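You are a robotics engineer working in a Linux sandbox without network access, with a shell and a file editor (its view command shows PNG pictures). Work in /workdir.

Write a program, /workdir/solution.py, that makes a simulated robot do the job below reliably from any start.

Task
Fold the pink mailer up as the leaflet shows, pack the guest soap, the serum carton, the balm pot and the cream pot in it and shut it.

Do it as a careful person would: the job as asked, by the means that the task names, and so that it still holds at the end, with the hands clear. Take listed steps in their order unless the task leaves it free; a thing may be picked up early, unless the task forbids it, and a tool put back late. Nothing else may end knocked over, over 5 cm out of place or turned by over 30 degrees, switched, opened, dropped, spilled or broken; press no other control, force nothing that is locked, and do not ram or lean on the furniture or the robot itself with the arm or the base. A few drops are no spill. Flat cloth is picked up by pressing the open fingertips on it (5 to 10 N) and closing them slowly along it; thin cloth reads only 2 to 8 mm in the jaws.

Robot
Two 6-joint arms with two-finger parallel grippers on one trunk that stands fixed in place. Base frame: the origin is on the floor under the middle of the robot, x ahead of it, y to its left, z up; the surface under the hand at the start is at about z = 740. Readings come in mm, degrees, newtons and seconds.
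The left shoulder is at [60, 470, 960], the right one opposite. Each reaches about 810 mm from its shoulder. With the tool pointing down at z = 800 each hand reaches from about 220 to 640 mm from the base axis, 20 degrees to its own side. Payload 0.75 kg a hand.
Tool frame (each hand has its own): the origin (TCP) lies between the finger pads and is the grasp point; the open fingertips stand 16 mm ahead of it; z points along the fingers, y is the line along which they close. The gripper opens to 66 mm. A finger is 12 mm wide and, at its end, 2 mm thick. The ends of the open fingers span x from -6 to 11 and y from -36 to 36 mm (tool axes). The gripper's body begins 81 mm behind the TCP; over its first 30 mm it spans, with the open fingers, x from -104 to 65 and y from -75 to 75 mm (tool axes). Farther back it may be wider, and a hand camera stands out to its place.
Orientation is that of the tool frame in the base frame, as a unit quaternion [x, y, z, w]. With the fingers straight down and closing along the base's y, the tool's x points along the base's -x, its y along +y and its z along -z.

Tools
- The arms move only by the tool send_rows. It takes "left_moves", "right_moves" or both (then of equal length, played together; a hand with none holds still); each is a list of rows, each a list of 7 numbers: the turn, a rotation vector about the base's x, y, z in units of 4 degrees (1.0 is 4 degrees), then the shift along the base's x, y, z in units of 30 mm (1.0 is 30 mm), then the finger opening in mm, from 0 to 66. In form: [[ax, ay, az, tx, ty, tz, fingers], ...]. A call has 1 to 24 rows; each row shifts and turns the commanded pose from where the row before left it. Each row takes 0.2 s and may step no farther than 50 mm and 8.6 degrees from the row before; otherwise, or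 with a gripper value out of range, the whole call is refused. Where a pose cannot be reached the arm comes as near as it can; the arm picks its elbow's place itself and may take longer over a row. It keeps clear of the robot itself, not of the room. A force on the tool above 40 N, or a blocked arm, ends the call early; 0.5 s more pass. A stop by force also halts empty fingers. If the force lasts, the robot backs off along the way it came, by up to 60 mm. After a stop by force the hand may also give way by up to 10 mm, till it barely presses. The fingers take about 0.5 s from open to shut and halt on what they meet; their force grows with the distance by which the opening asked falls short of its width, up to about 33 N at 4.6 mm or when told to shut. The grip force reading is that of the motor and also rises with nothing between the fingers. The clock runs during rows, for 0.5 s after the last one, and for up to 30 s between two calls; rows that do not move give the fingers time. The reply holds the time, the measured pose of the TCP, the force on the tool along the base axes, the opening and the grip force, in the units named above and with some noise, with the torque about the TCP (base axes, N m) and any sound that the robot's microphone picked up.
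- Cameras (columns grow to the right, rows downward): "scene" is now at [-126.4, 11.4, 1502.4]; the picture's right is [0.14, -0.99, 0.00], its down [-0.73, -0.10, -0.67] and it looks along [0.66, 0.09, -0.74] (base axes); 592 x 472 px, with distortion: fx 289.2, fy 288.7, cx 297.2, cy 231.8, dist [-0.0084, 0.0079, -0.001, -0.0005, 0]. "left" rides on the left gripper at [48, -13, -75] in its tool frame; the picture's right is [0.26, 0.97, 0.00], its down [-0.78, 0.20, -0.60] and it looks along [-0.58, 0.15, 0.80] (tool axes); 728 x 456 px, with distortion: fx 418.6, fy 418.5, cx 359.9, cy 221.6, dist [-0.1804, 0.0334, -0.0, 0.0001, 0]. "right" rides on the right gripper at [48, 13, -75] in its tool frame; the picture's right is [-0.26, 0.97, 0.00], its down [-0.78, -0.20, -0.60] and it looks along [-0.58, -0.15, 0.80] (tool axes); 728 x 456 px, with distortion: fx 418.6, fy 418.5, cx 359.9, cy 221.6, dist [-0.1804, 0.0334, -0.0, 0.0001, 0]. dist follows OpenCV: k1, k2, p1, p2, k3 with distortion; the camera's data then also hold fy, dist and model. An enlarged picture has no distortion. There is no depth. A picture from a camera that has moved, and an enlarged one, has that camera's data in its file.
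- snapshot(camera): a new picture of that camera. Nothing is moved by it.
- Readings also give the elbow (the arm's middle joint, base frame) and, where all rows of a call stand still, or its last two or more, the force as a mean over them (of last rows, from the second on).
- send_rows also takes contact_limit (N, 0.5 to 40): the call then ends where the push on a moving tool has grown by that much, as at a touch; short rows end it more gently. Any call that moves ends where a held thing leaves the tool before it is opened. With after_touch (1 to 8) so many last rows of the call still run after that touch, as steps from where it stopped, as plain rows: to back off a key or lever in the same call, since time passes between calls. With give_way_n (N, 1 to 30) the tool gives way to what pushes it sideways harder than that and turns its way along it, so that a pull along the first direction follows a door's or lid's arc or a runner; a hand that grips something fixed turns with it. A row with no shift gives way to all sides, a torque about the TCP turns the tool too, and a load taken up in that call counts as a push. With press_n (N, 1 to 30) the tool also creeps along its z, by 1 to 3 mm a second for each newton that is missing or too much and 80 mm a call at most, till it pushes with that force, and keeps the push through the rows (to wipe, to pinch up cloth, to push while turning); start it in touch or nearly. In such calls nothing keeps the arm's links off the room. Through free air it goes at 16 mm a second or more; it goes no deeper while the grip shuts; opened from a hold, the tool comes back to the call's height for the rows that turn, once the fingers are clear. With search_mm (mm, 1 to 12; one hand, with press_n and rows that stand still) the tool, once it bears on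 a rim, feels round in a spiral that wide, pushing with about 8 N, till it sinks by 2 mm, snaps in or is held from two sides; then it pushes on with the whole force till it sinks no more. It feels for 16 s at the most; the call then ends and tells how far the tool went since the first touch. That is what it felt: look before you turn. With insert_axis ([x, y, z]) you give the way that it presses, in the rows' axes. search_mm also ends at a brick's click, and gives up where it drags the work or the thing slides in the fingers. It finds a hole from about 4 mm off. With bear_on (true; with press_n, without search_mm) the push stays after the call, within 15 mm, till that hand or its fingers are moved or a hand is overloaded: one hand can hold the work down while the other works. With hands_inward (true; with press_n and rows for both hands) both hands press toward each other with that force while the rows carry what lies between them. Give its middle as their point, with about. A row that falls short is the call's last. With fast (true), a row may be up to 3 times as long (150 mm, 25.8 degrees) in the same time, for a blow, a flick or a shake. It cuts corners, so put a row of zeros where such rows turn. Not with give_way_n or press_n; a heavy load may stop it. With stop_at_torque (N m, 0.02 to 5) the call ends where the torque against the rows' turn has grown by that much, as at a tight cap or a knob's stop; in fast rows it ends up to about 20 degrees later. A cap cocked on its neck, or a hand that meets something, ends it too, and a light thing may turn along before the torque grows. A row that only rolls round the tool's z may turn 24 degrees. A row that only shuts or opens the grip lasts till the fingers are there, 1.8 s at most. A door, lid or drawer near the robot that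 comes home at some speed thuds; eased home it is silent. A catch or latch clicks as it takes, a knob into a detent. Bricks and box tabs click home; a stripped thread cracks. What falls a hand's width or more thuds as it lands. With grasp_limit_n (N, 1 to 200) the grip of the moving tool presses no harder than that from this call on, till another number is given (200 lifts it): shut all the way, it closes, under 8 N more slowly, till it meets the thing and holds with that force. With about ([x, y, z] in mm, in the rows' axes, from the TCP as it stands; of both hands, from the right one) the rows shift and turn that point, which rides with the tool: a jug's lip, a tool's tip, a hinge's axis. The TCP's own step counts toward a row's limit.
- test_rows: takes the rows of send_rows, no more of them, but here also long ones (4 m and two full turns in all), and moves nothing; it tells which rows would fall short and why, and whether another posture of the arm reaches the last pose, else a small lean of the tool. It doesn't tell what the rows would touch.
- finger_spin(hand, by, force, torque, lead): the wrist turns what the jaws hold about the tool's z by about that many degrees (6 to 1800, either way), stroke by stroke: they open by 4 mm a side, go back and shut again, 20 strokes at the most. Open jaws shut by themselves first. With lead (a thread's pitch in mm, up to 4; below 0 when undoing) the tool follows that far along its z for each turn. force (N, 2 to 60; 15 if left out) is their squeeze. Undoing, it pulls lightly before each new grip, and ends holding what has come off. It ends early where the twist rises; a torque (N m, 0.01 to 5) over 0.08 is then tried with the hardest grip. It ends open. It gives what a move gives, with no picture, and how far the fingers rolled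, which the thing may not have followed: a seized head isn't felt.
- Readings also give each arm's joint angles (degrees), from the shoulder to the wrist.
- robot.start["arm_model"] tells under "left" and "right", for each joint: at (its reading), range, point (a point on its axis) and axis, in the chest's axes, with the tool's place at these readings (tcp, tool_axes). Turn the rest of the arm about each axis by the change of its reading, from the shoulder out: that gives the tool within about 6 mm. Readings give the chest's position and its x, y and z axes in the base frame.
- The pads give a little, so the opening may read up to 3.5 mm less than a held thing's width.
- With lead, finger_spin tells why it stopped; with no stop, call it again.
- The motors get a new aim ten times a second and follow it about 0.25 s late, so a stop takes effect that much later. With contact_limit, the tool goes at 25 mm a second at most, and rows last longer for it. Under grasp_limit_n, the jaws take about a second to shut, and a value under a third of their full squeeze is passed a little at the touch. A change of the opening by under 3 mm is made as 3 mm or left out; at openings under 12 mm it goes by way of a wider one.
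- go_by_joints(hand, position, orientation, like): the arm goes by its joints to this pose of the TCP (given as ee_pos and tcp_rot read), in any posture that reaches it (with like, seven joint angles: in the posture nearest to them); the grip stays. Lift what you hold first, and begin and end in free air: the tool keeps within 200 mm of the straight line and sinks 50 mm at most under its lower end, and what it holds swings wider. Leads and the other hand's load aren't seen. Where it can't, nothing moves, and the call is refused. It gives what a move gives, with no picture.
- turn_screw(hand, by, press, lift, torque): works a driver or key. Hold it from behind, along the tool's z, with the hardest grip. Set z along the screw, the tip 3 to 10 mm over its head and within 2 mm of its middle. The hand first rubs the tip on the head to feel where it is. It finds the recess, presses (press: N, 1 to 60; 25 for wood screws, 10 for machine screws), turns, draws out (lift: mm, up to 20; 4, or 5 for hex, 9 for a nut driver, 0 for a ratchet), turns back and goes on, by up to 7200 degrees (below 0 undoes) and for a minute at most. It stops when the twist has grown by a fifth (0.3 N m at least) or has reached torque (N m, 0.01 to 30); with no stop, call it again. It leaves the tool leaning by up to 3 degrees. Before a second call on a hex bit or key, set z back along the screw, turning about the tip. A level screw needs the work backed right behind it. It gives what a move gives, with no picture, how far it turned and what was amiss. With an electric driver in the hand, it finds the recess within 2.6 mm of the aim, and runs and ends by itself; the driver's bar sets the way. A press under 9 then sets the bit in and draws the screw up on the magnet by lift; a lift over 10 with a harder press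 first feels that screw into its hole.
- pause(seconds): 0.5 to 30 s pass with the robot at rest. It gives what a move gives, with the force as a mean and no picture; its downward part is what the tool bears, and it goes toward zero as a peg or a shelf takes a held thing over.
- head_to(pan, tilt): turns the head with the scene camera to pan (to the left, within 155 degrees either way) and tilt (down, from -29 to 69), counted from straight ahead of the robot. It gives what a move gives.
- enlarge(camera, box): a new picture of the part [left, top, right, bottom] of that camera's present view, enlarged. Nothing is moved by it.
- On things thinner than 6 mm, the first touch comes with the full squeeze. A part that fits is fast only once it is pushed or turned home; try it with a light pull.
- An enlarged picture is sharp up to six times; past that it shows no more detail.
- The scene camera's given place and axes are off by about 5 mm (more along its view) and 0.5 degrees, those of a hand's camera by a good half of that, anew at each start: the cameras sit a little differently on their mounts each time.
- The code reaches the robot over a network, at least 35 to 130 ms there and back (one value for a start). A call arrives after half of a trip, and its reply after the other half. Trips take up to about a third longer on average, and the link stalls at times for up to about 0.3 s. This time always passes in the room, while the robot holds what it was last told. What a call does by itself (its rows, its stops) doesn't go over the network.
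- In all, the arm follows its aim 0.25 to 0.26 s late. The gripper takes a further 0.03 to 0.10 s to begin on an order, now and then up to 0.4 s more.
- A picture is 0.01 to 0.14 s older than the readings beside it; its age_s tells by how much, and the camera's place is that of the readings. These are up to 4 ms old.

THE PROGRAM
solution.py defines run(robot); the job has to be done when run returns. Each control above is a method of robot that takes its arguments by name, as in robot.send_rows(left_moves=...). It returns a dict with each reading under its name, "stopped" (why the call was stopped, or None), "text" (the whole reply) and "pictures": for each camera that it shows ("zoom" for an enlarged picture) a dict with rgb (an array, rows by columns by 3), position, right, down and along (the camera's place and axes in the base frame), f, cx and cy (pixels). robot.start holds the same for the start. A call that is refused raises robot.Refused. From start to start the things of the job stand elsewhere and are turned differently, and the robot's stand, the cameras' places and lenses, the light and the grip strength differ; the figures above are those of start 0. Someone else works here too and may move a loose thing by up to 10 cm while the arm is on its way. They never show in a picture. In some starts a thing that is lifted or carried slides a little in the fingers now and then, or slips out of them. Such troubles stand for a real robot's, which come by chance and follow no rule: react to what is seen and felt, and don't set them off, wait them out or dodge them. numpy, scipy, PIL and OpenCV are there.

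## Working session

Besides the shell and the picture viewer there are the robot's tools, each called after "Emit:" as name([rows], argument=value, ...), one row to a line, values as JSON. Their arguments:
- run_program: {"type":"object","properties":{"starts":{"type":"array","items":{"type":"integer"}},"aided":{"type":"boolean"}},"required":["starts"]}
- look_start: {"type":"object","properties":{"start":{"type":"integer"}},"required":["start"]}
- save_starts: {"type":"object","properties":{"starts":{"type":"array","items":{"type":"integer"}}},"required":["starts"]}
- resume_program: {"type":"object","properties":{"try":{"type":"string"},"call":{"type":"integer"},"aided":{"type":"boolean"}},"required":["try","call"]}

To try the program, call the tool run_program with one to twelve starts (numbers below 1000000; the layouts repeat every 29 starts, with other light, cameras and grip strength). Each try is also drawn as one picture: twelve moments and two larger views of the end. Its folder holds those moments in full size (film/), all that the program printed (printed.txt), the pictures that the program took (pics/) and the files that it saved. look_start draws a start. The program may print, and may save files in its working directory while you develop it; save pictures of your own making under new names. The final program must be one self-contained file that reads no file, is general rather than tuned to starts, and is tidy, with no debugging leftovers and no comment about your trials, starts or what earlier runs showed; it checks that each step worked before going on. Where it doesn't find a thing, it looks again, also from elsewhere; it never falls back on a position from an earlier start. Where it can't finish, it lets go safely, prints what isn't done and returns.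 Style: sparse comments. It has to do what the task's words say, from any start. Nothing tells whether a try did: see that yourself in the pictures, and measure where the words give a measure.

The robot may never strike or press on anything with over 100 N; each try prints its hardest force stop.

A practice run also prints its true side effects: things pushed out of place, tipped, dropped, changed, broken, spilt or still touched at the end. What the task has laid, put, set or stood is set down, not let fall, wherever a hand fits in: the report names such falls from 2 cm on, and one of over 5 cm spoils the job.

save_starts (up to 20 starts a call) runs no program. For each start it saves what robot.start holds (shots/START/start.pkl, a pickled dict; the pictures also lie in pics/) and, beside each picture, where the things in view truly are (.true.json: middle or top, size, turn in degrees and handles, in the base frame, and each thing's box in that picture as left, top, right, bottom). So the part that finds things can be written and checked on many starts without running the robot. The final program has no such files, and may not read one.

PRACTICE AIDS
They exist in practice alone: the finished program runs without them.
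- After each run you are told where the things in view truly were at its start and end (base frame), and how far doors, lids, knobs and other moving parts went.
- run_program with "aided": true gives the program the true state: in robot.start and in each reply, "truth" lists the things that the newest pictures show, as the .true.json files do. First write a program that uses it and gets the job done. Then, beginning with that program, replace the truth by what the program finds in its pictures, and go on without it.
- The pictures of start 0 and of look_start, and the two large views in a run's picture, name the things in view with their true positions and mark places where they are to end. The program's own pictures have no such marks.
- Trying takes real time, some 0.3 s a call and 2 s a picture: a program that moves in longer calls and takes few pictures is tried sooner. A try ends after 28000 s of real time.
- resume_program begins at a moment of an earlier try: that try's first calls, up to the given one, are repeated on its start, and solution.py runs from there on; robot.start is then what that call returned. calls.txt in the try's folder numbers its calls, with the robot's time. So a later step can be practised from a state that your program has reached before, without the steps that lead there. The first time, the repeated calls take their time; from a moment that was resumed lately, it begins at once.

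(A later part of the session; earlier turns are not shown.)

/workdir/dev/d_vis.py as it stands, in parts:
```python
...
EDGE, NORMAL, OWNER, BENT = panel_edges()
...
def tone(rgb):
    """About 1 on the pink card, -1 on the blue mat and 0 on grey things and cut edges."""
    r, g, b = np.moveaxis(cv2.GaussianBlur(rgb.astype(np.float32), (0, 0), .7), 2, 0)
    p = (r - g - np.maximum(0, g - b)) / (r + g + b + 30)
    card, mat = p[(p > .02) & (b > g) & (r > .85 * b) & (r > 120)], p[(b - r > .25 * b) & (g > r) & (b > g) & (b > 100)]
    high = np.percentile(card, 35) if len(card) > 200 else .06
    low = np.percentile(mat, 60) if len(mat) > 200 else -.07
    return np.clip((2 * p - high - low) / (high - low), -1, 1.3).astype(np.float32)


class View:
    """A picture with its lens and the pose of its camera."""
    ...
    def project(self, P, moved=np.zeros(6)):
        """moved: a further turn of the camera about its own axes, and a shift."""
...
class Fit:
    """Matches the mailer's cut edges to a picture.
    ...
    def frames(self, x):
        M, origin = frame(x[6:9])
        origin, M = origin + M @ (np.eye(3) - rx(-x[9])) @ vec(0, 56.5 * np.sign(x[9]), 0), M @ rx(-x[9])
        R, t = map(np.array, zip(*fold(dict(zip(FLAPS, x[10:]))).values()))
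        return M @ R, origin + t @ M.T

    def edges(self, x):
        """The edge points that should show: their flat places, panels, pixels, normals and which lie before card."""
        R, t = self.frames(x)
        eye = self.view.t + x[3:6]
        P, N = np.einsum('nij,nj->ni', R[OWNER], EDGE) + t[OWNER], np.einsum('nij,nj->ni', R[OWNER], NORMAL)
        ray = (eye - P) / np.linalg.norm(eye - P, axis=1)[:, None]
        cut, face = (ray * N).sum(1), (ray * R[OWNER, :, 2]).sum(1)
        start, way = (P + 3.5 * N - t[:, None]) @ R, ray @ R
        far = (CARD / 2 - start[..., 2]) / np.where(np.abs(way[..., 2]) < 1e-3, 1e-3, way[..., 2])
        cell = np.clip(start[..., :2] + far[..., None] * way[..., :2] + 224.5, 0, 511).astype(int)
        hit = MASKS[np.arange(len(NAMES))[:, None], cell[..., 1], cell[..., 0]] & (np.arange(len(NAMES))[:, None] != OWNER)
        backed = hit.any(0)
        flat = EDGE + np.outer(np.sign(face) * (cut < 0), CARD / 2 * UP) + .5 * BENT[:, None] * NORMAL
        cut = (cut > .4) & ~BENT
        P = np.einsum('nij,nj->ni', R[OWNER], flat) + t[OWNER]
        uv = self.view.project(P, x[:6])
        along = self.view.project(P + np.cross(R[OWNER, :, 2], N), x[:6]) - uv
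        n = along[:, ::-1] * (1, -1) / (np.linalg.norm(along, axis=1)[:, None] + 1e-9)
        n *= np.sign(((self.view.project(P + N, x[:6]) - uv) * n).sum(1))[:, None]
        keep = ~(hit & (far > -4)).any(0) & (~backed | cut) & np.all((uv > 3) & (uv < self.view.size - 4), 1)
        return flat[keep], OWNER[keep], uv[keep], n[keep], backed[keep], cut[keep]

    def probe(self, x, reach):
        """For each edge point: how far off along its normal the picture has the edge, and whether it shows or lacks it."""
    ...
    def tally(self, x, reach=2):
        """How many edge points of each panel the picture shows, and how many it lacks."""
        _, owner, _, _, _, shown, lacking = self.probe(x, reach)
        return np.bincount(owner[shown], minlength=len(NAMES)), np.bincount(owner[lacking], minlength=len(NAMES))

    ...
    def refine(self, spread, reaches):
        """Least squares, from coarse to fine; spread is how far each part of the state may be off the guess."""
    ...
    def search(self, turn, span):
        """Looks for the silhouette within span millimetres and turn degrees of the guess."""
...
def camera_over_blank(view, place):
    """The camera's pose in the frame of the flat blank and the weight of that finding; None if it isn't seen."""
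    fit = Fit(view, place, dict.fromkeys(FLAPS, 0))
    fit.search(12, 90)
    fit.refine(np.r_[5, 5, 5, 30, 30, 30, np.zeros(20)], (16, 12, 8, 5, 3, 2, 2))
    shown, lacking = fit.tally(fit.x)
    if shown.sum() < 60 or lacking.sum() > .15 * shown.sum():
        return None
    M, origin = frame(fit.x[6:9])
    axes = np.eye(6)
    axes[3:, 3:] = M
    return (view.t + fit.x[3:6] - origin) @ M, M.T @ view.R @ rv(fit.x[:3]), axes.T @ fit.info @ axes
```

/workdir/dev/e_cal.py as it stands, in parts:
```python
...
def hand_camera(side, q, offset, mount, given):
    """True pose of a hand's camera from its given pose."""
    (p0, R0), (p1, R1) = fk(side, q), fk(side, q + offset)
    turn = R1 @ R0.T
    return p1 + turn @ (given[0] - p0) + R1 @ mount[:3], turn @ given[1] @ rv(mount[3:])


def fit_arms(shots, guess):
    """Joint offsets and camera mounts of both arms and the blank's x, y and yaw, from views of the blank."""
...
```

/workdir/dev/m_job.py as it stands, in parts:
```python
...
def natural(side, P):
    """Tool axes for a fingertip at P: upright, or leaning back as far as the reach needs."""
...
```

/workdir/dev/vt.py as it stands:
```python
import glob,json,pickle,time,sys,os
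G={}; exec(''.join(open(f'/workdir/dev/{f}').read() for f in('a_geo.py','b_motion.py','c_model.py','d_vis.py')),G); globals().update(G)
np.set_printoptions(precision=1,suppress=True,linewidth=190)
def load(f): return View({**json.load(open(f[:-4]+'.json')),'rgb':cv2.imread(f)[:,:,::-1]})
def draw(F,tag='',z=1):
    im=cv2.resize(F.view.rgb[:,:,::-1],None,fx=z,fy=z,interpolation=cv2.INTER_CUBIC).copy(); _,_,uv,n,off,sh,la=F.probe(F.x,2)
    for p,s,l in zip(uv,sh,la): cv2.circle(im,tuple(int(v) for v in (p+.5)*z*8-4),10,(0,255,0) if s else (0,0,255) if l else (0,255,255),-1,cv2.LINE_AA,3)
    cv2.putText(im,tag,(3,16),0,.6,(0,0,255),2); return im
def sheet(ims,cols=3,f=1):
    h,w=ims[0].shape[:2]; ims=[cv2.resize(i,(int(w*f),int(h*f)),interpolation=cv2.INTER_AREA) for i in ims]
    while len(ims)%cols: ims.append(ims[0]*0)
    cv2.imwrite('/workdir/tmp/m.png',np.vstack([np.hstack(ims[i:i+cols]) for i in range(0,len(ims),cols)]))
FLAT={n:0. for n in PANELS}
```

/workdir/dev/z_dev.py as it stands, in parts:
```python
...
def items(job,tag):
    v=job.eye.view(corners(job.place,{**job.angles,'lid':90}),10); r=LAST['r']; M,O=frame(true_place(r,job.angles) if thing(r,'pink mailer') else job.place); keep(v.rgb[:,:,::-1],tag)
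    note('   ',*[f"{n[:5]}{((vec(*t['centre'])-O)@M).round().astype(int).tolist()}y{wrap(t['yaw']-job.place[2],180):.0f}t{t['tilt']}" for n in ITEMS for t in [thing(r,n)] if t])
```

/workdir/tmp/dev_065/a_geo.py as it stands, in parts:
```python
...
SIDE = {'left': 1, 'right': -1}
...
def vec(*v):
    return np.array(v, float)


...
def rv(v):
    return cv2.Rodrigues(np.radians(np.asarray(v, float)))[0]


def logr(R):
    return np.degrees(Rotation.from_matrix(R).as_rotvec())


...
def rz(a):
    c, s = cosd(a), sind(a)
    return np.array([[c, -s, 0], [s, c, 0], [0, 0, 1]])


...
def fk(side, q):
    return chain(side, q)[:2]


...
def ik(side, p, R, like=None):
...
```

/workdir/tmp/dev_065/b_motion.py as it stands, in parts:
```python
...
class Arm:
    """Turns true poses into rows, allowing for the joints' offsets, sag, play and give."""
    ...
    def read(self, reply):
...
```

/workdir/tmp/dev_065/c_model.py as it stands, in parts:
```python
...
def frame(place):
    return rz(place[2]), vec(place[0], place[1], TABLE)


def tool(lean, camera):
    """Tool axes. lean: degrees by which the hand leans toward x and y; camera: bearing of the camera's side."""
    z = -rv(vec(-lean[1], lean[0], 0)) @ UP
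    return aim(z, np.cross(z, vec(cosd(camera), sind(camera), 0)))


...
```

```bash
cd /workdir; for s in 0 1 10 13 26; do echo "-- $s"; cut -c1-200 runs/066_start$s/out.txt | sed 's/  */ /g; s/array//g'; done
```

```text
-- 0
6 locate [ 336 -58 -112] e[ 7.6 6.8 -0.5] 262-10 
15 arrange [ 385 -109 -118] e[6.1 6.8 0.3] 231-16 
17 prepare [ 385 -109 -119] e[ 6.6 5.9 -0.2] 316-9 
cal 12 0.9357541086354744 {'left': ([ 0.4, -0. , 0.3, -0.6, -1. , -2.3, -1.7, -1.3, 1.6, 0. , 0.4, 0.3]), 'right': ([-0.8, -0.2, 0.2, 2.2, -0.8, 0.6, -5.1, 2.8, 0.8, -0.4, 0. , -0
47 prepare [ 385 -109 -119] e[ 6.5 5.8 -0.2] 317-7 
49 run [ 383 -115 -119] e[ 4.6 -0.2 -0.7] 325-3 
== cal call 49 t 87.4
4
69 run [ 383 -115 -119] e[ 4.6 -0.2 -0.7] 323-3 
== work call 69 t 120.6
-- 1
6 locate [289 -92 -72] e[ 5.2 -0.6 0.1] 230-7 
13 arrange [ 346 -108 -72] e[5.5 1.4 0.2] 250-11 
24 arrange [ 381 -107 -116] e[ 6.2 -0.5 0.2] 236-12 
26 prepare [ 381 -107 -116] e[ 6.2 -1.2 -0.1] 322-7 
cal 10 0.683781035375401 {'left': ([-0.8, 0. , 0.1, 1.8, -0.7, 1.6, -0.1, -0.6, -2.8, -0.3, 0.2, 0.2]), 'right': ([-0.9, -0.2, 0.2, 2.4, 0.4, -2.3, -6.1, -0.5, 3.8, 0.3, 0.1, 0.
55 prepare [ 381 -107 -116] e[ 6.3 -1.3 -0.1] 321-7 
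57 run [ 375 -106 -116] e[-0.4 -0.2 -0.3] 326-3 
== cal call 57 t 102.2
4
85 arrange [ 384 -111 -118] e[-1. 0.3 -0. ] 236-7 
86 run [ 384 -111 -118] e[-1. 0.3 -0. ] 236-7 
== work call 86 t 157.5
-- 10
6 locate [ 449 -267 -115] e[ 9.1 -17.1 1.3] 306-24 
14 arrange [ 411 -185 -115] e[ 7.8 -16.5 1.3] 279-17 
23 arrange [ 384 -111 -120] e[ 6.5 -14.9 1.1] 218-14 
25 prepare [ 384 -111 -121] e[ 7.1 -15.6 0.7] 308-9 
cal 11 1.3104010321081494 {'left': ([-1.5, 0.3, -0.1, 3.5, -0.2, -1.5, -2.6, -0.7, 3. , -0.3, 0. , 0. ]), 'right': ([ 1.3, 0.1, 0.2, -3.2, 0.2, 1.2, -4.7, 1.2, 4.2, -0.2, 0.4, 0
54 prepare [ 384 -111 -121] e[ 7.1 -15.6 0.7] 308-9 
56 run [ 375 -97 -122] e[-1.7 -1.5 -0.3] 316-3 
== cal call 56 t 99.2
4
88 arrange [ 384 -108 -120] e[-2.5 -1. 0.1] 223-9 
89 run [ 383 -108 -120] e[-2.5 -1. 0.1] 223-10 
== work call 89 t 160.2
-- 13
6 locate [ 333 -96 -109] e[ 0.2 -1. 0.7] 280-3 
13 arrange [ 384 -110 -117] e[0. 0.2 0.8] 236-10 
15 prepare [ 384 -111 -117] e[-0.3 -0.5 0.8] 327-3 
44 prepare [ 384 -111 -117] e[-0.3 -0.5 0.8] 327-3 
46 prepare [ 384 -111 -117] e[-0.3 -0.5 0.8] 327-3 
75 prepare [ 384 -111 -117] e[-0.3 -0.5 0.8] 327-3 
77 prepare [ 384 -111 -117] e[-0.3 -0.5 0.8] 327-3 
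106 prepare [ 384 -111 -117] e[-0.3 -0.5 0.8] 327-3 
-- 26
6 locate [ 388 -230 -94] e[-13.4 3.6 -0.4] 327-3 
16 arrange [ 382 -123 -120] e[-12.2 2.6 -0.2] 215-3 
18 prepare [ 382 -124 -120] e[-12.3 2.5 -0.3] 308-3 
cal 11 1.0791402544831596 {'left': ([-0.5, 0.1, -0.1, 1.1, -0.3, 0. , -1.5, 0.7, 3.2, -0. , 0.1, 0.1]), 'right': ([-0.3, -0.1, -0.1, 1.2, 0.1, 1.3, 0.6, 0.4, 1.6, 0.1, -0.2, -0
46 prepare [ 382 -124 -120] e[-12.3 2.5 -0.3] 309-3 
48 run [ 395 -126 -119] e[0.7 0.5 0. ] 309-3 
== cal call 48 t 82.6
4
85 arrange [ 384 -110 -120] e[0.8 0.6 0.1] 203-11 
86 run [ 384 -110 -120] e[0.8 0.6 0.1] 200-9 
== work call 86 t 154.9
```

```bash
cd /workdir && for s in 0 1 10 13 26; do ls -l --time-style=full-iso runs/066_start$s/pics | awk 'NR==2{a=$7} END{print a,$7}' ; ls -l --time-style=full-iso runs/066_start$s/out.txt | awk '{print $7}'; done; cd dev; cat > v4.py <<'E'
from vt import *
run,place=sys.argv[1],vec(*map(float,sys.argv[2:5])); ims=[]
for f in sorted(glob.glob(f'/workdir/runs/{run}/pics/*left.png')+glob.glob(f'/workdir/runs/{run}/pics/*right.png')):
    if os.path.basename(f).startswith('000') or len(ims)==12: continue
    v=load(f); F=Fit(v,place,FLAT); F.search(12,90); F.refine(np.r_[5,5,5,30,30,30,np.zeros(20)],(16,12,8,5,3,2,2)); sh,la=F.tally(F.x)
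    print(os.path.basename(f),sh.sum(),la.sum(),F.x[:9],F.spread[:6]); ims.append(draw(F,os.path.basename(f)))
sheet(ims,4,.55)
E
python3 v4.py 066_start13 384 -111 -117
```

```text
00:00:00.000000000 00:00:00.000000000
03:33:03.629202552
00:00:00.000000000 00:00:00.000000000
03:34:13.431674416
00:00:00.000000000 00:00:00.000000000
03:33:54.047598621
00:00:00.000000000 00:00:00.000000000
03:34:09.621494607
00:00:00.000000000 00:00:00.000000000
03:33:37.746099350
020_left.png 200 35 [   0.8   -0.7    0.5   -7.2    4.2   -1.5  376.  -107.  -117. ] [0.2 0.1 0.1 0.8 1.3 0.5]
023_left.png 200 16 [   0.3   -0.2    0.2   -3.     3.2    2.2  376.  -103.  -117. ] [0.2 0.1 0.1 0.6 1.5 0.9]
025_left.png 180 22 [   0.6   -0.3    0.4    1.1    3.9    1.6  380.  -103.  -117. ] [0.2 0.1 0.1 0.7 1.4 1. ]
028_left.png 181 39 [  -0.    -0.6    0.2    6.9   -1.2   -2.   392.  -107.  -117. ] [0.2 0.3 0.1 1.6 2.1 1. ]
030_left.png 176 28 [  -0.2   -0.5    0.6   -0.4   -5.1   -2.1  384.  -115.  -117. ] [0.2 0.3 0.1 0.8 2.  1. ]
033_left.png 168 30 [   1.    -0.4    0.4   -6.8    0.6   -3.8  380.  -111.  -117. ] [0.3 0.2 0.1 1.6 1.2 0.7]
039_right.png 171 28 [  -0.6   -1.6   -0.8    8.     8.3   -0.5  384.  -103.  -117. ] [0.1 0.1 0.1 0.6 0.8 0.7]
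041_right.png 172 20 [  -0.5   -3.1   -1.1   22.    -0.3   -1.1  396.  -115.  -117. ] [0.2 0.1 0.1 0.8 1.2 0.5]
044_right.png 187 18 [   0.1   -4.6    0.2   16.5   27.5    0.2  392.   -95.  -117. ] [0.1 0.1 0.1 0.7 0.7 0.4]
046_right.png 169 12 [   1.5   -2.3   -0.5    3.7   17.1   -0.4  388.   -95.  -117. ] [0.2 0.2 0.1 0.7 1.3 0.6]
049_right.png 173 9 [   0.9   -0.2    0.5   -6.4    1.5   -3.2  368.   -99.  -117. ] [0.1 0.1 0.1 0.8 0.6 0.5]
051_right.png 177 16 [   2.     1.3   -0.4   -3.7   15.1    3.6  380.   -95.  -114. ] [0.2 0.2 0.1 1.  1.  0.5]
```

View /workdir/tmp/m.png

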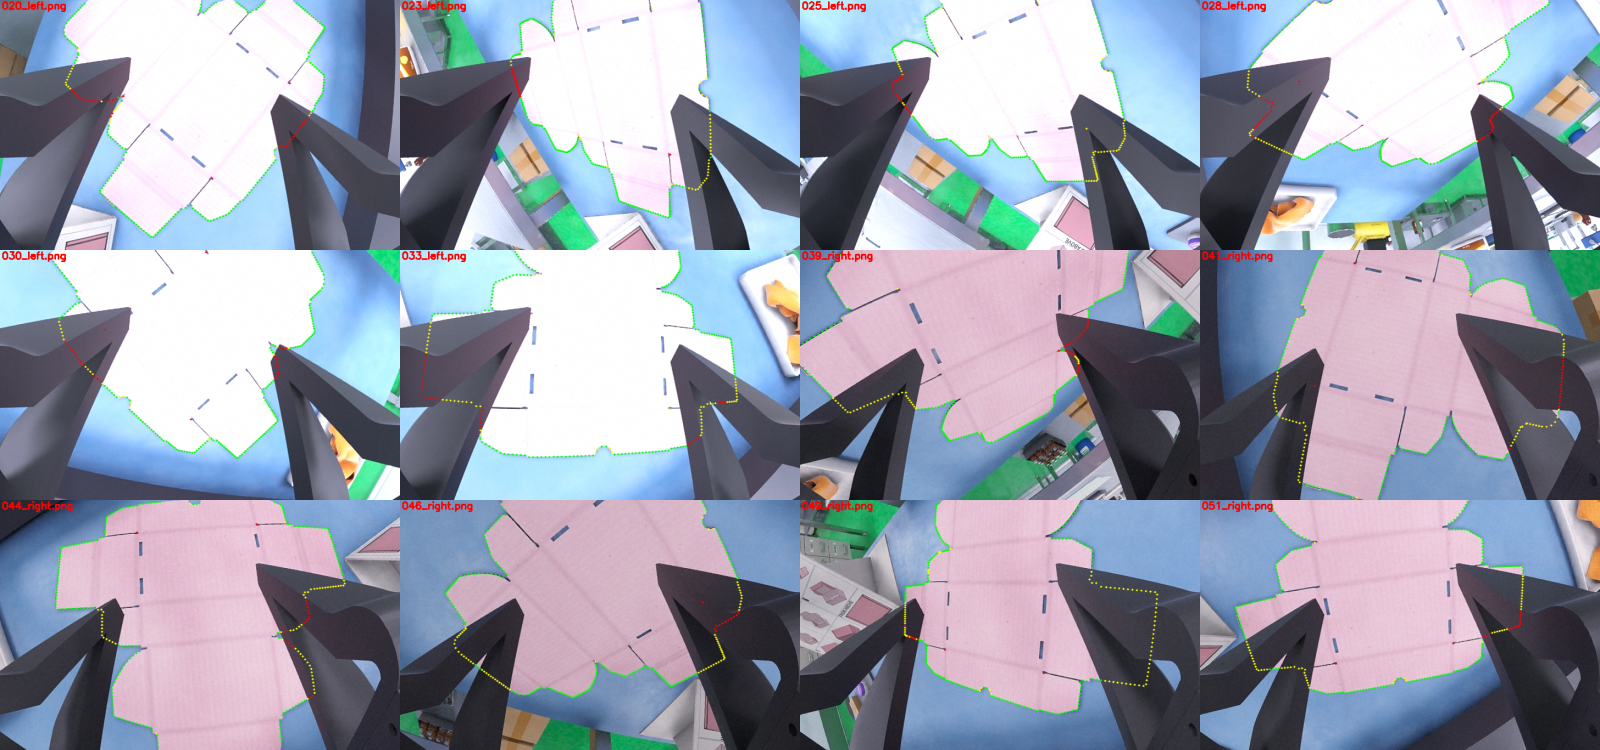

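```bash
cd /workdir/dev && python3 - <<'E'
s=open('d_vis.py').read()
s=s.replace("""    return np.clip((2 * p - high - low) / (high - low), -1, 1.3).astype(np.float32)
""","""    lit = np.clip((np.maximum(r, b) - 60) / 40, 0, 1)
    return (np.clip((2 * p - high - low) / (high - low), -1, 1.3) * lit).astype(np.float32)
""")
open('d_vis.py','w').write(s)
E
python3 - <<'E'
import cv2,glob,numpy as np
for s,fs in ((13,('020_left','039_right')),(0,()),(1,()),(10,()),(26,())):
    for f in sorted(glob.glob(f'/workdir/runs/066_start{s}/pics/*left.png'))[1:2]+sorted(glob.glob(f'/workdir/runs/066_start{s}/pics/*right.png'))[1:2]:
        im=cv2.imread(f)[:,:,::-1]; L='left' in f
        print(s,f[-13:],'finger',[im[y,x].tolist() for x,y in (((100,150),(130,280),(650,250)) if L else ((600,150),(560,280),(80,250)))],'pct',np.percentile(im[...,2],[10,25,50,90]))
E
```

```text
13 /020_left.png finger [[88, 94, 108], [94, 95, 111], [82, 105, 150]] pct [ 80. 108. 249. 255.]
13 039_right.png finger [[65, 57, 71], [38, 36, 43], [222, 189, 207]] pct [ 48.  72. 196. 210.]
0 /023_left.png finger [[63, 67, 76], [69, 71, 80], [52, 49, 61]] pct [ 58.  77. 194. 223.]
0 041_right.png finger [[58, 52, 61], [59, 58, 69], [65, 70, 78]] pct [ 54.  67. 194. 238.]
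1 /035_left.png finger [[69, 74, 85], [61, 62, 69], [103, 140, 186]] pct [ 58.  77. 213. 234.]
1 053_right.png finger [[63, 60, 70], [250, 219, 242], [69, 74, 83]] pct [ 62.  76. 218. 249.]
10 /033_left.png finger [[78, 73, 79], [81, 74, 79], [22, 154, 75]] pct [ 51.  68. 189. 212.]
10 051_right.png finger [[40, 44, 57], [46, 44, 54], [42, 52, 51]] pct [ 41.  61. 197. 221.]
26 /024_left.png finger [[78, 84, 97], [67, 58, 68], [26, 30, 34]] pct [ 68.  86. 232. 255.]
26 043_right.png finger [[58, 65, 76], [57, 59, 67], [44, 45, 53]] pct [ 51.  61. 213. 235.]
```

```bash
cd /workdir/dev && python3 - <<'E'
s=open('d_vis.py').read()
s=s.replace("""    lit = np.clip((np.maximum(r, b) - 60) / 40, 0, 1)
""","""    lit = np.clip((np.maximum(r, b) / np.percentile(r, 92) - .38) / .14, 0, 1)
""").replace("if shown.sum() < 60 or lacking.sum() > .15 * shown.sum():","if shown.sum() < 80 or lacking.sum() > .3 * shown.sum():")
open('d_vis.py','w').write(s)
E
sed -i "s/'c_model.py','d_vis.py')/'c_model.py','d_vis.py','e_cal.py')/" vt.py
cat > v5.py <<'E'
from vt import *
np.set_printoptions(precision=2)
TR={0:(378.6,-114.9,-118.6),1:(374.9,-105.9,-116),10:(376.8,-95.5,-121.6),13:(384.2,-110.6,-118),26:(394.5,-126.3,-119.5)}
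out={}
for s,tr in TR.items():
    st=pickle.load(open(f'/workdir/shots/{s}/start.pkl','rb')); shots=[]
    for side in SIDE:
        v=View(st['pictures'][side]); a=Arm(side,st); rel=((v.t-a.read_pose[0])@a.read_pose[1],a.read_pose[1].T@v.R)
        for f in sorted(glob.glob(f'/workdir/runs/066_start{s}/pics/*{side}.png'))[:7]:
            if os.path.basename(f).startswith('000') or sum(x[0]==side for x in shots)==6: continue
            v=load(f); R=v.R@rel[1].T; q=ik(side,v.t-R@rel[0],R)
            F=Fit(v,vec(*tr),FLAT); F.search(12,90); F.refine(np.r_[5,5,5,30,30,30,np.zeros(20)],(16,12,8,5,3,2,2))
            flat,owner,uv,n,off,sh,la=F.probe(F.x,2)
            Rr,t=F.frames(F.x)
            def mv(x):
                P=np.einsum('nij,nj->ni',Rr[owner],flat)+t[owner]; return ((v.project(P,x[:6])-uv)*n).sum(1)/F.scale
            J=np.stack([mv(F.x+.1*np.eye(26)[i])/.1 for i in range(6)]+[np.ones(len(uv))],1)[sh]; o=off[sh]/F.scale
            w=1/(1+(o/.6)**2); d=np.linalg.lstsq(J*w[:,None],o*w,rcond=None)[0]
            M,O=frame(F.x[6:9]); ax=np.eye(6); ax[3:,3:]=M; x2=F.x[:6]+d[:6]
            shots.append((side,q,(v.t,v.R),((v.t+F.x[3:6]-O)@M,M.T@v.R@rv(F.x[:3]),ax.T@F.info@ax),((v.t+x2[3:6]-O)@M,M.T@v.R@rv(x2[:3]),ax.T@F.info@ax),d[6],np.std(o),sh.sum(),la.sum()))
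    out[s]=(tr,shots); print(s,'bias',np.array([x[5] for x in shots]),'rms',np.mean([x[6] for x in shots]).round(2),'lack',[int(x[8]) for x in shots])
pickle.dump(out,open('/workdir/tmp/cal5.pkl','wb'))
for s,(tr,shots) in out.items():
    for k in (3,4):
        e,p,m=fit_arms([(x[0],x[1],x[2],x[k]) for x in shots],vec(*tr)); print(s,k,round(m,2),p-tr,e['left'].round(1),e['right'].round(1))
E
python3 v5.py | sed 's/  */ /g'
```

```text
0 bias [0.51 0.32 0.25 0.22 0.34 0.3 0.24 0.55 0.17 0.18 0.37 0.53] rms 0.43 lack [2, 1, 1, 1, 1, 1, 0, 0, 0, 2, 1, 0]
1 bias [0.45 0.38 0.24 0.22 0.49 0.45 0.35 0.41 0.75 0.63 0.62 0.55] rms 0.44 lack [3, 1, 1, 2, 2, 0, 0, 2, 1, 2, 2, 2]
10 bias [-0.1 0.3 0.22 0.32 0.33 0.62 0.21 0.64 0.17 0.21 0.43 0.47] rms 0.59 lack [4, 1, 1, 1, 0, 0, 0, 0, 0, 0, 1, 2]
13 bias [0.67 0.39 0.36 0.55 0.51 0.56 0.14 0.49 0.25 0.16 0.35 0.4 ] rms 0.47 lack [3, 1, 0, 1, 2, 0, 1, 1, 0, 0, 1, 1]
26 bias [0.5 0.3 0.21 0.35 0.43 0.45 0.22 0.19 0.56 0.31 0.57 0.34] rms 0.59 lack [3, 1, 1, 2, 2, 3, 0, 2, 1, 1, 1, 2]
0 3 0.98 [ 4.54 -0.13 -0.44] [ 0.4 -0.1 0.3 -0.6 -1. -2.3 -1.9 -1.3 2. 0.1 0.4 0.3] [-0.8 -0.2 0.2 2.2 -0.8 0.6 -5.2 2.8 0.8 -0.4 0. -0. ]
0 4 1.03 [ 4.58 0.03 -0.45] [ 0.5 -0. 0.3 -0.6 -1. -2.3 -1.3 -1.5 1. 0. 0.4 0.3] [-0.9 -0.2 0.2 2.2 -0.7 0.6 -4.9 3. 0.2 -0.4 -0. -0. ]
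1 3 0.87 [-0.82 0.29 -0.62] [-0.8 -0.1 0.3 1.8 -0.7 1.7 0. -0.3 -1.9 -0.3 0.2 0.2] [-0.9 -0.3 0.2 2.4 0.4 -2.1 -5.7 -0.4 4.2 0.2 0.1 0. ]
1 4 0.75 [-0.44 0.57 -0.67] [-0.8 -0.2 0.3 1.7 -0.7 1.8 0.2 -0.4 -2.5 -0.3 0.2 0.2] [-0.9 -0.3 0.2 2.5 0.4 -2.1 -5.1 -0.2 3.5 0.2 0.1 0. ]
10 3 2.55 [-2.4 -2.19 0.05] [-1.5 0.1 -0. 3.4 -0.2 -1.4 -3.3 -0.6 4.2 -0.2 0.1 0.1] [ 1.2 0.1 0.2 -3.2 0.2 1.4 -4.2 2.1 4.6 -0.3 0.3 0.2]
10 4 2.68 [-1.72 -1.49 0.07] [-1.5 0.2 -0.1 3.5 -0.1 -1.4 -2.7 -0.4 3.5 -0.2 0.1 0. ] [ 1.2 0.2 0.1 -3.2 0.2 1.3 -4.1 2.5 4. -0.3 0.3 0.2]
13 3 1.09 [-6.82 -3.17 -0.28] [-0.6 -0.3 0.1 -0.5 -0.1 1.4 -3.4 -2.6 4.2 0.2 0. 0.1] [ 0.2 -0.2 0.5 -1.5 1.7 3. 0.5 6.1 0.4 0.1 -0.1 -0.1]
13 4 0.98 [-6.65 -2.88 -0.31] [-0.5 -0.2 -0.1 -0.5 -0.1 1.4 -2.5 -2.9 2.6 0.2 0. 0.1] [ 0.2 -0.2 0.5 -1.4 1.7 3. 0.7 6.2 -0.1 0.1 -0.1 -0.1]
26 3 1.19 [0.24 1.39 0.2 ] [-0.4 0.1 -0.1 1.1 -0.2 0. -1.3 0.5 2.9 -0.1 0.1 0.1] [-0.3 -0. -0.2 1.2 0.2 1.4 0.9 0.6 1.6 0. -0.1 -0.1]
26 4 1.19 [0.57 1.73 0.14] [-0.4 0.2 -0.2 1.1 -0.3 0.1 -0.8 0.5 1.8 -0.1 0.1 0.1] [-0.3 -0.1 -0.2 1.2 0.2 1.5 1.2 0.8 1.2 0. -0.1 -0.1]
```

```bash
cd /workdir/dev && cat > v6.py <<'E'
from vt import *
np.set_printoptions(precision=1)
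out=pickle.load(open('/workdir/tmp/cal5.pkl','rb'))
keep={}; ls=least_squares
def spy(*a,**k): keep['f']=ls(*a,**k); return keep['f']
G['least_squares']=spy
for s,(tr,shots) in out.items():
    e,p,m=G['fit_arms']([(x[0],x[1],x[2],x[4]) for x in shots],vec(*tr)); f=keep['f']; C=np.linalg.inv(f.jac.T@f.jac); sd=np.sqrt(np.diag(C))
    def rel(x,side,P,R):
        k=0 if side=='left' else 12; q=ik(side,P-16.5*R[:,2],R); a,B=fk(side,q+x[k:k+6]); return (a+16.5*B[:,2]-vec(x[24],x[25],0))@rz(x[26])
    T=[]
    for side,P in (('left',(300,-60,742)),('right',(520,-290,742)),('left',(380,300,750)),('left',(360,0,900))):
        P=vec(*P); R=natural(side,P) if 0 else tool((-10,10*SIDE[side]),SIDE[side]*130); J=np.stack([(rel(f.x+.01*np.eye(27)[i],side,P,R)-rel(f.x,side,P,R))/.01 for i in range(27)],1); T.append(np.sqrt(np.diag(J@C@J.T)))
    print(s,'place',sd[24:],'L',sd[:12],'rel',*T)
    if s in(10,13): print(f.fun[24:].reshape(-1,6))
E
python3 v6.py | sed 's/  */ /g'
```

```text
0 place [0.5 0.4 0.1] L [0.1 0.1 0.2 0.1 0.1 0.4 0.3 0.4 0.8 0. 0.2 0.3] rel [0.3 0.3 0.7] [0.3 0.3 0.5] [0.4 0.8 0.4] [0.3 0.5 0.6]
1 place [0.5 0.4 0.1] L [0.1 0.2 0.2 0.1 0.1 0.3 0.4 0.4 0.9 0. 0.2 0.3] rel [0.3 0.4 0.9] [0.4 0.3 0.5] [0.4 0.8 0.5] [0.3 0.6 0.7]
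10 place [0.7 0.5 0.1] L [0.1 0.2 0.2 0.1 0.1 0.3 0.4 0.5 1.1 0.1 0.2 0.2] rel [0.3 0.5 0.9] [0.4 0.3 0.4] [0.6 1.1 0.6] [0.3 0.8 0.8]
[[-4.3 -2.1 0.5 9.8 2.2 0.7]
 [-0.3 0.2 -1. -0. -1.6 2. ]
 [ 0.7 0.3 -0.1 -1.4 -3.5 2. ]
 [ 0.8 0.2 -0.6 -0.2 0.7 -0.9]
 [ 0.3 -0. 1.8 0.1 -0.8 -0.5]
 [ 0.5 0.9 -0.3 -0.9 0.6 -1.3]
 [-1.6 0.7 0.3 0.2 -1.2 -0.4]
 [-0.3 -1.3 0.2 -2. 1.2 0.2]
 [-0.3 0.5 -0.8 1.8 -0.3 -0.1]
 [ 0.5 0.5 1.8 -0.2 0.2 1. ]
 [-0.2 1.3 0.6 0.2 2.2 0.8]
 [ 4.4 -4.8 -1.8 16.6 -2.3 0.8]]
13 place [0.5 0.5 0.1] L [0. 0.1 0.2 0.1 0.1 0.3 0.4 0.4 0.8 0.1 0.2 0.2] rel [0.3 0.4 0.7] [0.3 0.2 0.4] [0.4 0.9 0.4] [0.3 0.6 0.6]
[[ 0.9 0.3 -1.5 -0. 1.6 0.9]
 [-1.8 -0.2 0.7 -1.2 -1.1 -1.6]
 [-0.1 -1.1 0.4 0.6 -1.1 -0.4]
 [ 0.6 0.2 0.6 1.7 0.3 -0.4]
 [ 0.1 1.5 0.4 1.1 -2.4 -0.9]
 [-0.2 -0.6 -0.9 -0.8 3. 2.1]
 [-0.1 0.8 1.1 -0.3 -0. 0.2]
 [-1.5 -0.8 -0.9 -0.3 -0.2 -0.5]
 [ 0.4 0.1 0. 0.4 0.4 0.7]
 [ 0.8 0.2 0.4 -0.5 -0.2 1.7]
 [-0.3 -0.6 0.1 -0.9 -0.9 0.4]
 [ 0.3 0.4 -0.3 0.8 1.5 -1.8]]
26 place [0.5 0.5 0.1] L [0.1 0.2 0.2 0.1 0.1 0.3 0.4 0.4 0.9 0.1 0.2 0.2] rel [0.3 0.4 0.8] [0.4 0.2 0.5] [0.4 0.9 0.5] [0.3 0.6 0.7]
```

```bash
cd /workdir/dev && cat > v7.py <<'E'
from vt import *
np.set_printoptions(precision=1)
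out=pickle.load(open('/workdir/tmp/cal5.pkl','rb'))
floor=np.diag(vec(.06,.06,.06,.35,.35,.35)**2)
for s,(tr,shots) in out.items():
    st=pickle.load(open(f'/workdir/shots/{s}/start.pkl','rb')); print(s,st['chest position'],st['arm_model']['left']['joints'][1]['point'] if 'joints' in st['arm_model']['left'] else '')
    for side in SIDE:
        S=[(q,g,t,R,np.linalg.cholesky(np.linalg.inv(.25*np.linalg.inv(i)+floor)).T) for sd,q,g,_,(t,R,i),*_ in shots if sd==side]; M,O=frame(tr); res=[]
        for extra in (1e-3,5):
            sp=vec(1.5,.3,.4,3,1.5,3,3,3,3,.3,.3,.3,extra,extra,extra)
            def f(x):
                o=[x/sp]
                for q,g,t,R,W in S:
                    tc,Rc=hand_camera(side,q,x[:6],x[6:12],g); o.append(W@np.r_[logr(R.T@M.T@Rc),(tc+x[12:]-O)@M-t])
                return np.concatenate(o)
            r=least_squares(f,np.zeros(15),loss='soft_l1',f_scale=2); res.append(round(r.cost))
        print('  ',side,res,r.x[:6],r.x[6:9],r.x[12:],np.sqrt(np.diag(np.linalg.inv(r.jac.T@r.jac)))[12:])
E
python3 v7.py | sed 's/  */ /g'
```

```text
0 [0.0, 0.1, 960.1] 
 left [36, 15] [ 0.7 0. 0.2 -0.6 -0.9 -2.5] [-1.2 -1.5 0.4] [-6.6 -1. -1. ] [1.2 0.8 1.3]
 right [53, 18] [-0.2 -0.2 0.1 2.2 -0.7 0.8] [-4.8 2.8 0.3] [-1. -4.2 -0.4] [0.6 0.7 0.8]
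1 [-0.0, 0.1, 960.0] 
 left [14, 8] [-0.3 -0. 0.2 1.8 -0.7 1.6] [-0.1 -0.3 -1.8] [-4.4 -2.3 1.5] [1.5 0.9 1.4]
 right [50, 13] [-0.2 -0.3 0. 2.5 0.5 -2. ] [-4.8 -0.1 2.5] [ 5.1 -4.8 -1.6] [0.6 0.6 0.9]
10 [-0.0, -0.1, 959.9] 
 left [40, 39] [-1.2 -0.1 0.1 3.4 -0.1 -1.2] [-2.7 -0.5 3.6] [-0.5 -0.8 -0.9] [1.6 1. 1.5]
 right [78, 59] [ 0.9 0.2 0.1 -3.3 0.3 1.1] [-4.1 2.7 3.7] [ 0.2 3.7 -0.2] [0.7 0.8 0.7]
13 [0.1, 0.0, 959.9] 
 left [26, 23] [-0.3 -0.2 -0.1 -0.5 -0.1 1.4] [-2.6 -2.9 3. ] [3.4 1.6 0.7] [1.5 0.9 1.5]
 right [126, 14] [ 0.5 -0.2 0.5 -1.4 1.8 3.1] [ 0.8 6.2 -0.2] [ 8.7 1. -0.3] [0.5 0.6 0.6]
26 [-0.0, 0.1, 960.2] 
 left [27, 26] [-0.7 0.2 -0.2 1.1 -0.2 -0. ] [-0.8 0.6 1.6] [ 2.4 0.1 -0.7] [1.6 1.1 1.5]
 right [23, 12] [-0.4 -0.1 -0.3 1.2 0.2 1.5] [1.3 0.8 0.8] [-1.1 -1.4 -0.7] [0.5 0.6 0.8]
```

```bash
cd /workdir/dev && python3 - <<'E'
s=open('d_vis.py').read()
s=s.replace("+ .5 * BENT[:, None] * NORMAL","+ .4 * NORMAL")
open('d_vis.py','w').write(s)
E
cat > v4.py <<'E'
from vt import *
run,place=sys.argv[1],vec(*map(float,sys.argv[2:5])); ims=[]
fs=[f for f in sorted(glob.glob(f'/workdir/runs/{run}/pics/*left.png')+glob.glob(f'/workdir/runs/{run}/pics/*right.png')) if not os.path.basename(f).startswith('000')]
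for i in map(int,sys.argv[5:]):
    f=fs[i]; v=load(f); F=Fit(v,place,FLAT); F.search(12,90); F.refine(np.r_[5,5,5,30,30,30,np.zeros(20)],(16,12,8,5,3,2,2)); sh,la=F.tally(F.x)
    print(os.path.basename(f),sh.sum(),la.sum(),F.x[:9],F.spread[:6]); ims.append(draw(F,os.path.basename(f)))
sheet(ims,2,1)
E
python3 v4.py 066_start10 377 -95 -121.6 0 11
```

```text
033_left.png 197 4 [  -1.1   -1.4    1.    -7.3   -8.3   -7.5  373.  -103.  -121.6] [0.2 0.2 0.1 1.1 1.4 0.4]
063_right.png 145 2 [   2.5    2.3    1.5   -6.9   27.6   -1.8  369.   -79.  -121.6] [0.2 0.2 0.1 1.  1.3 0.6]
```

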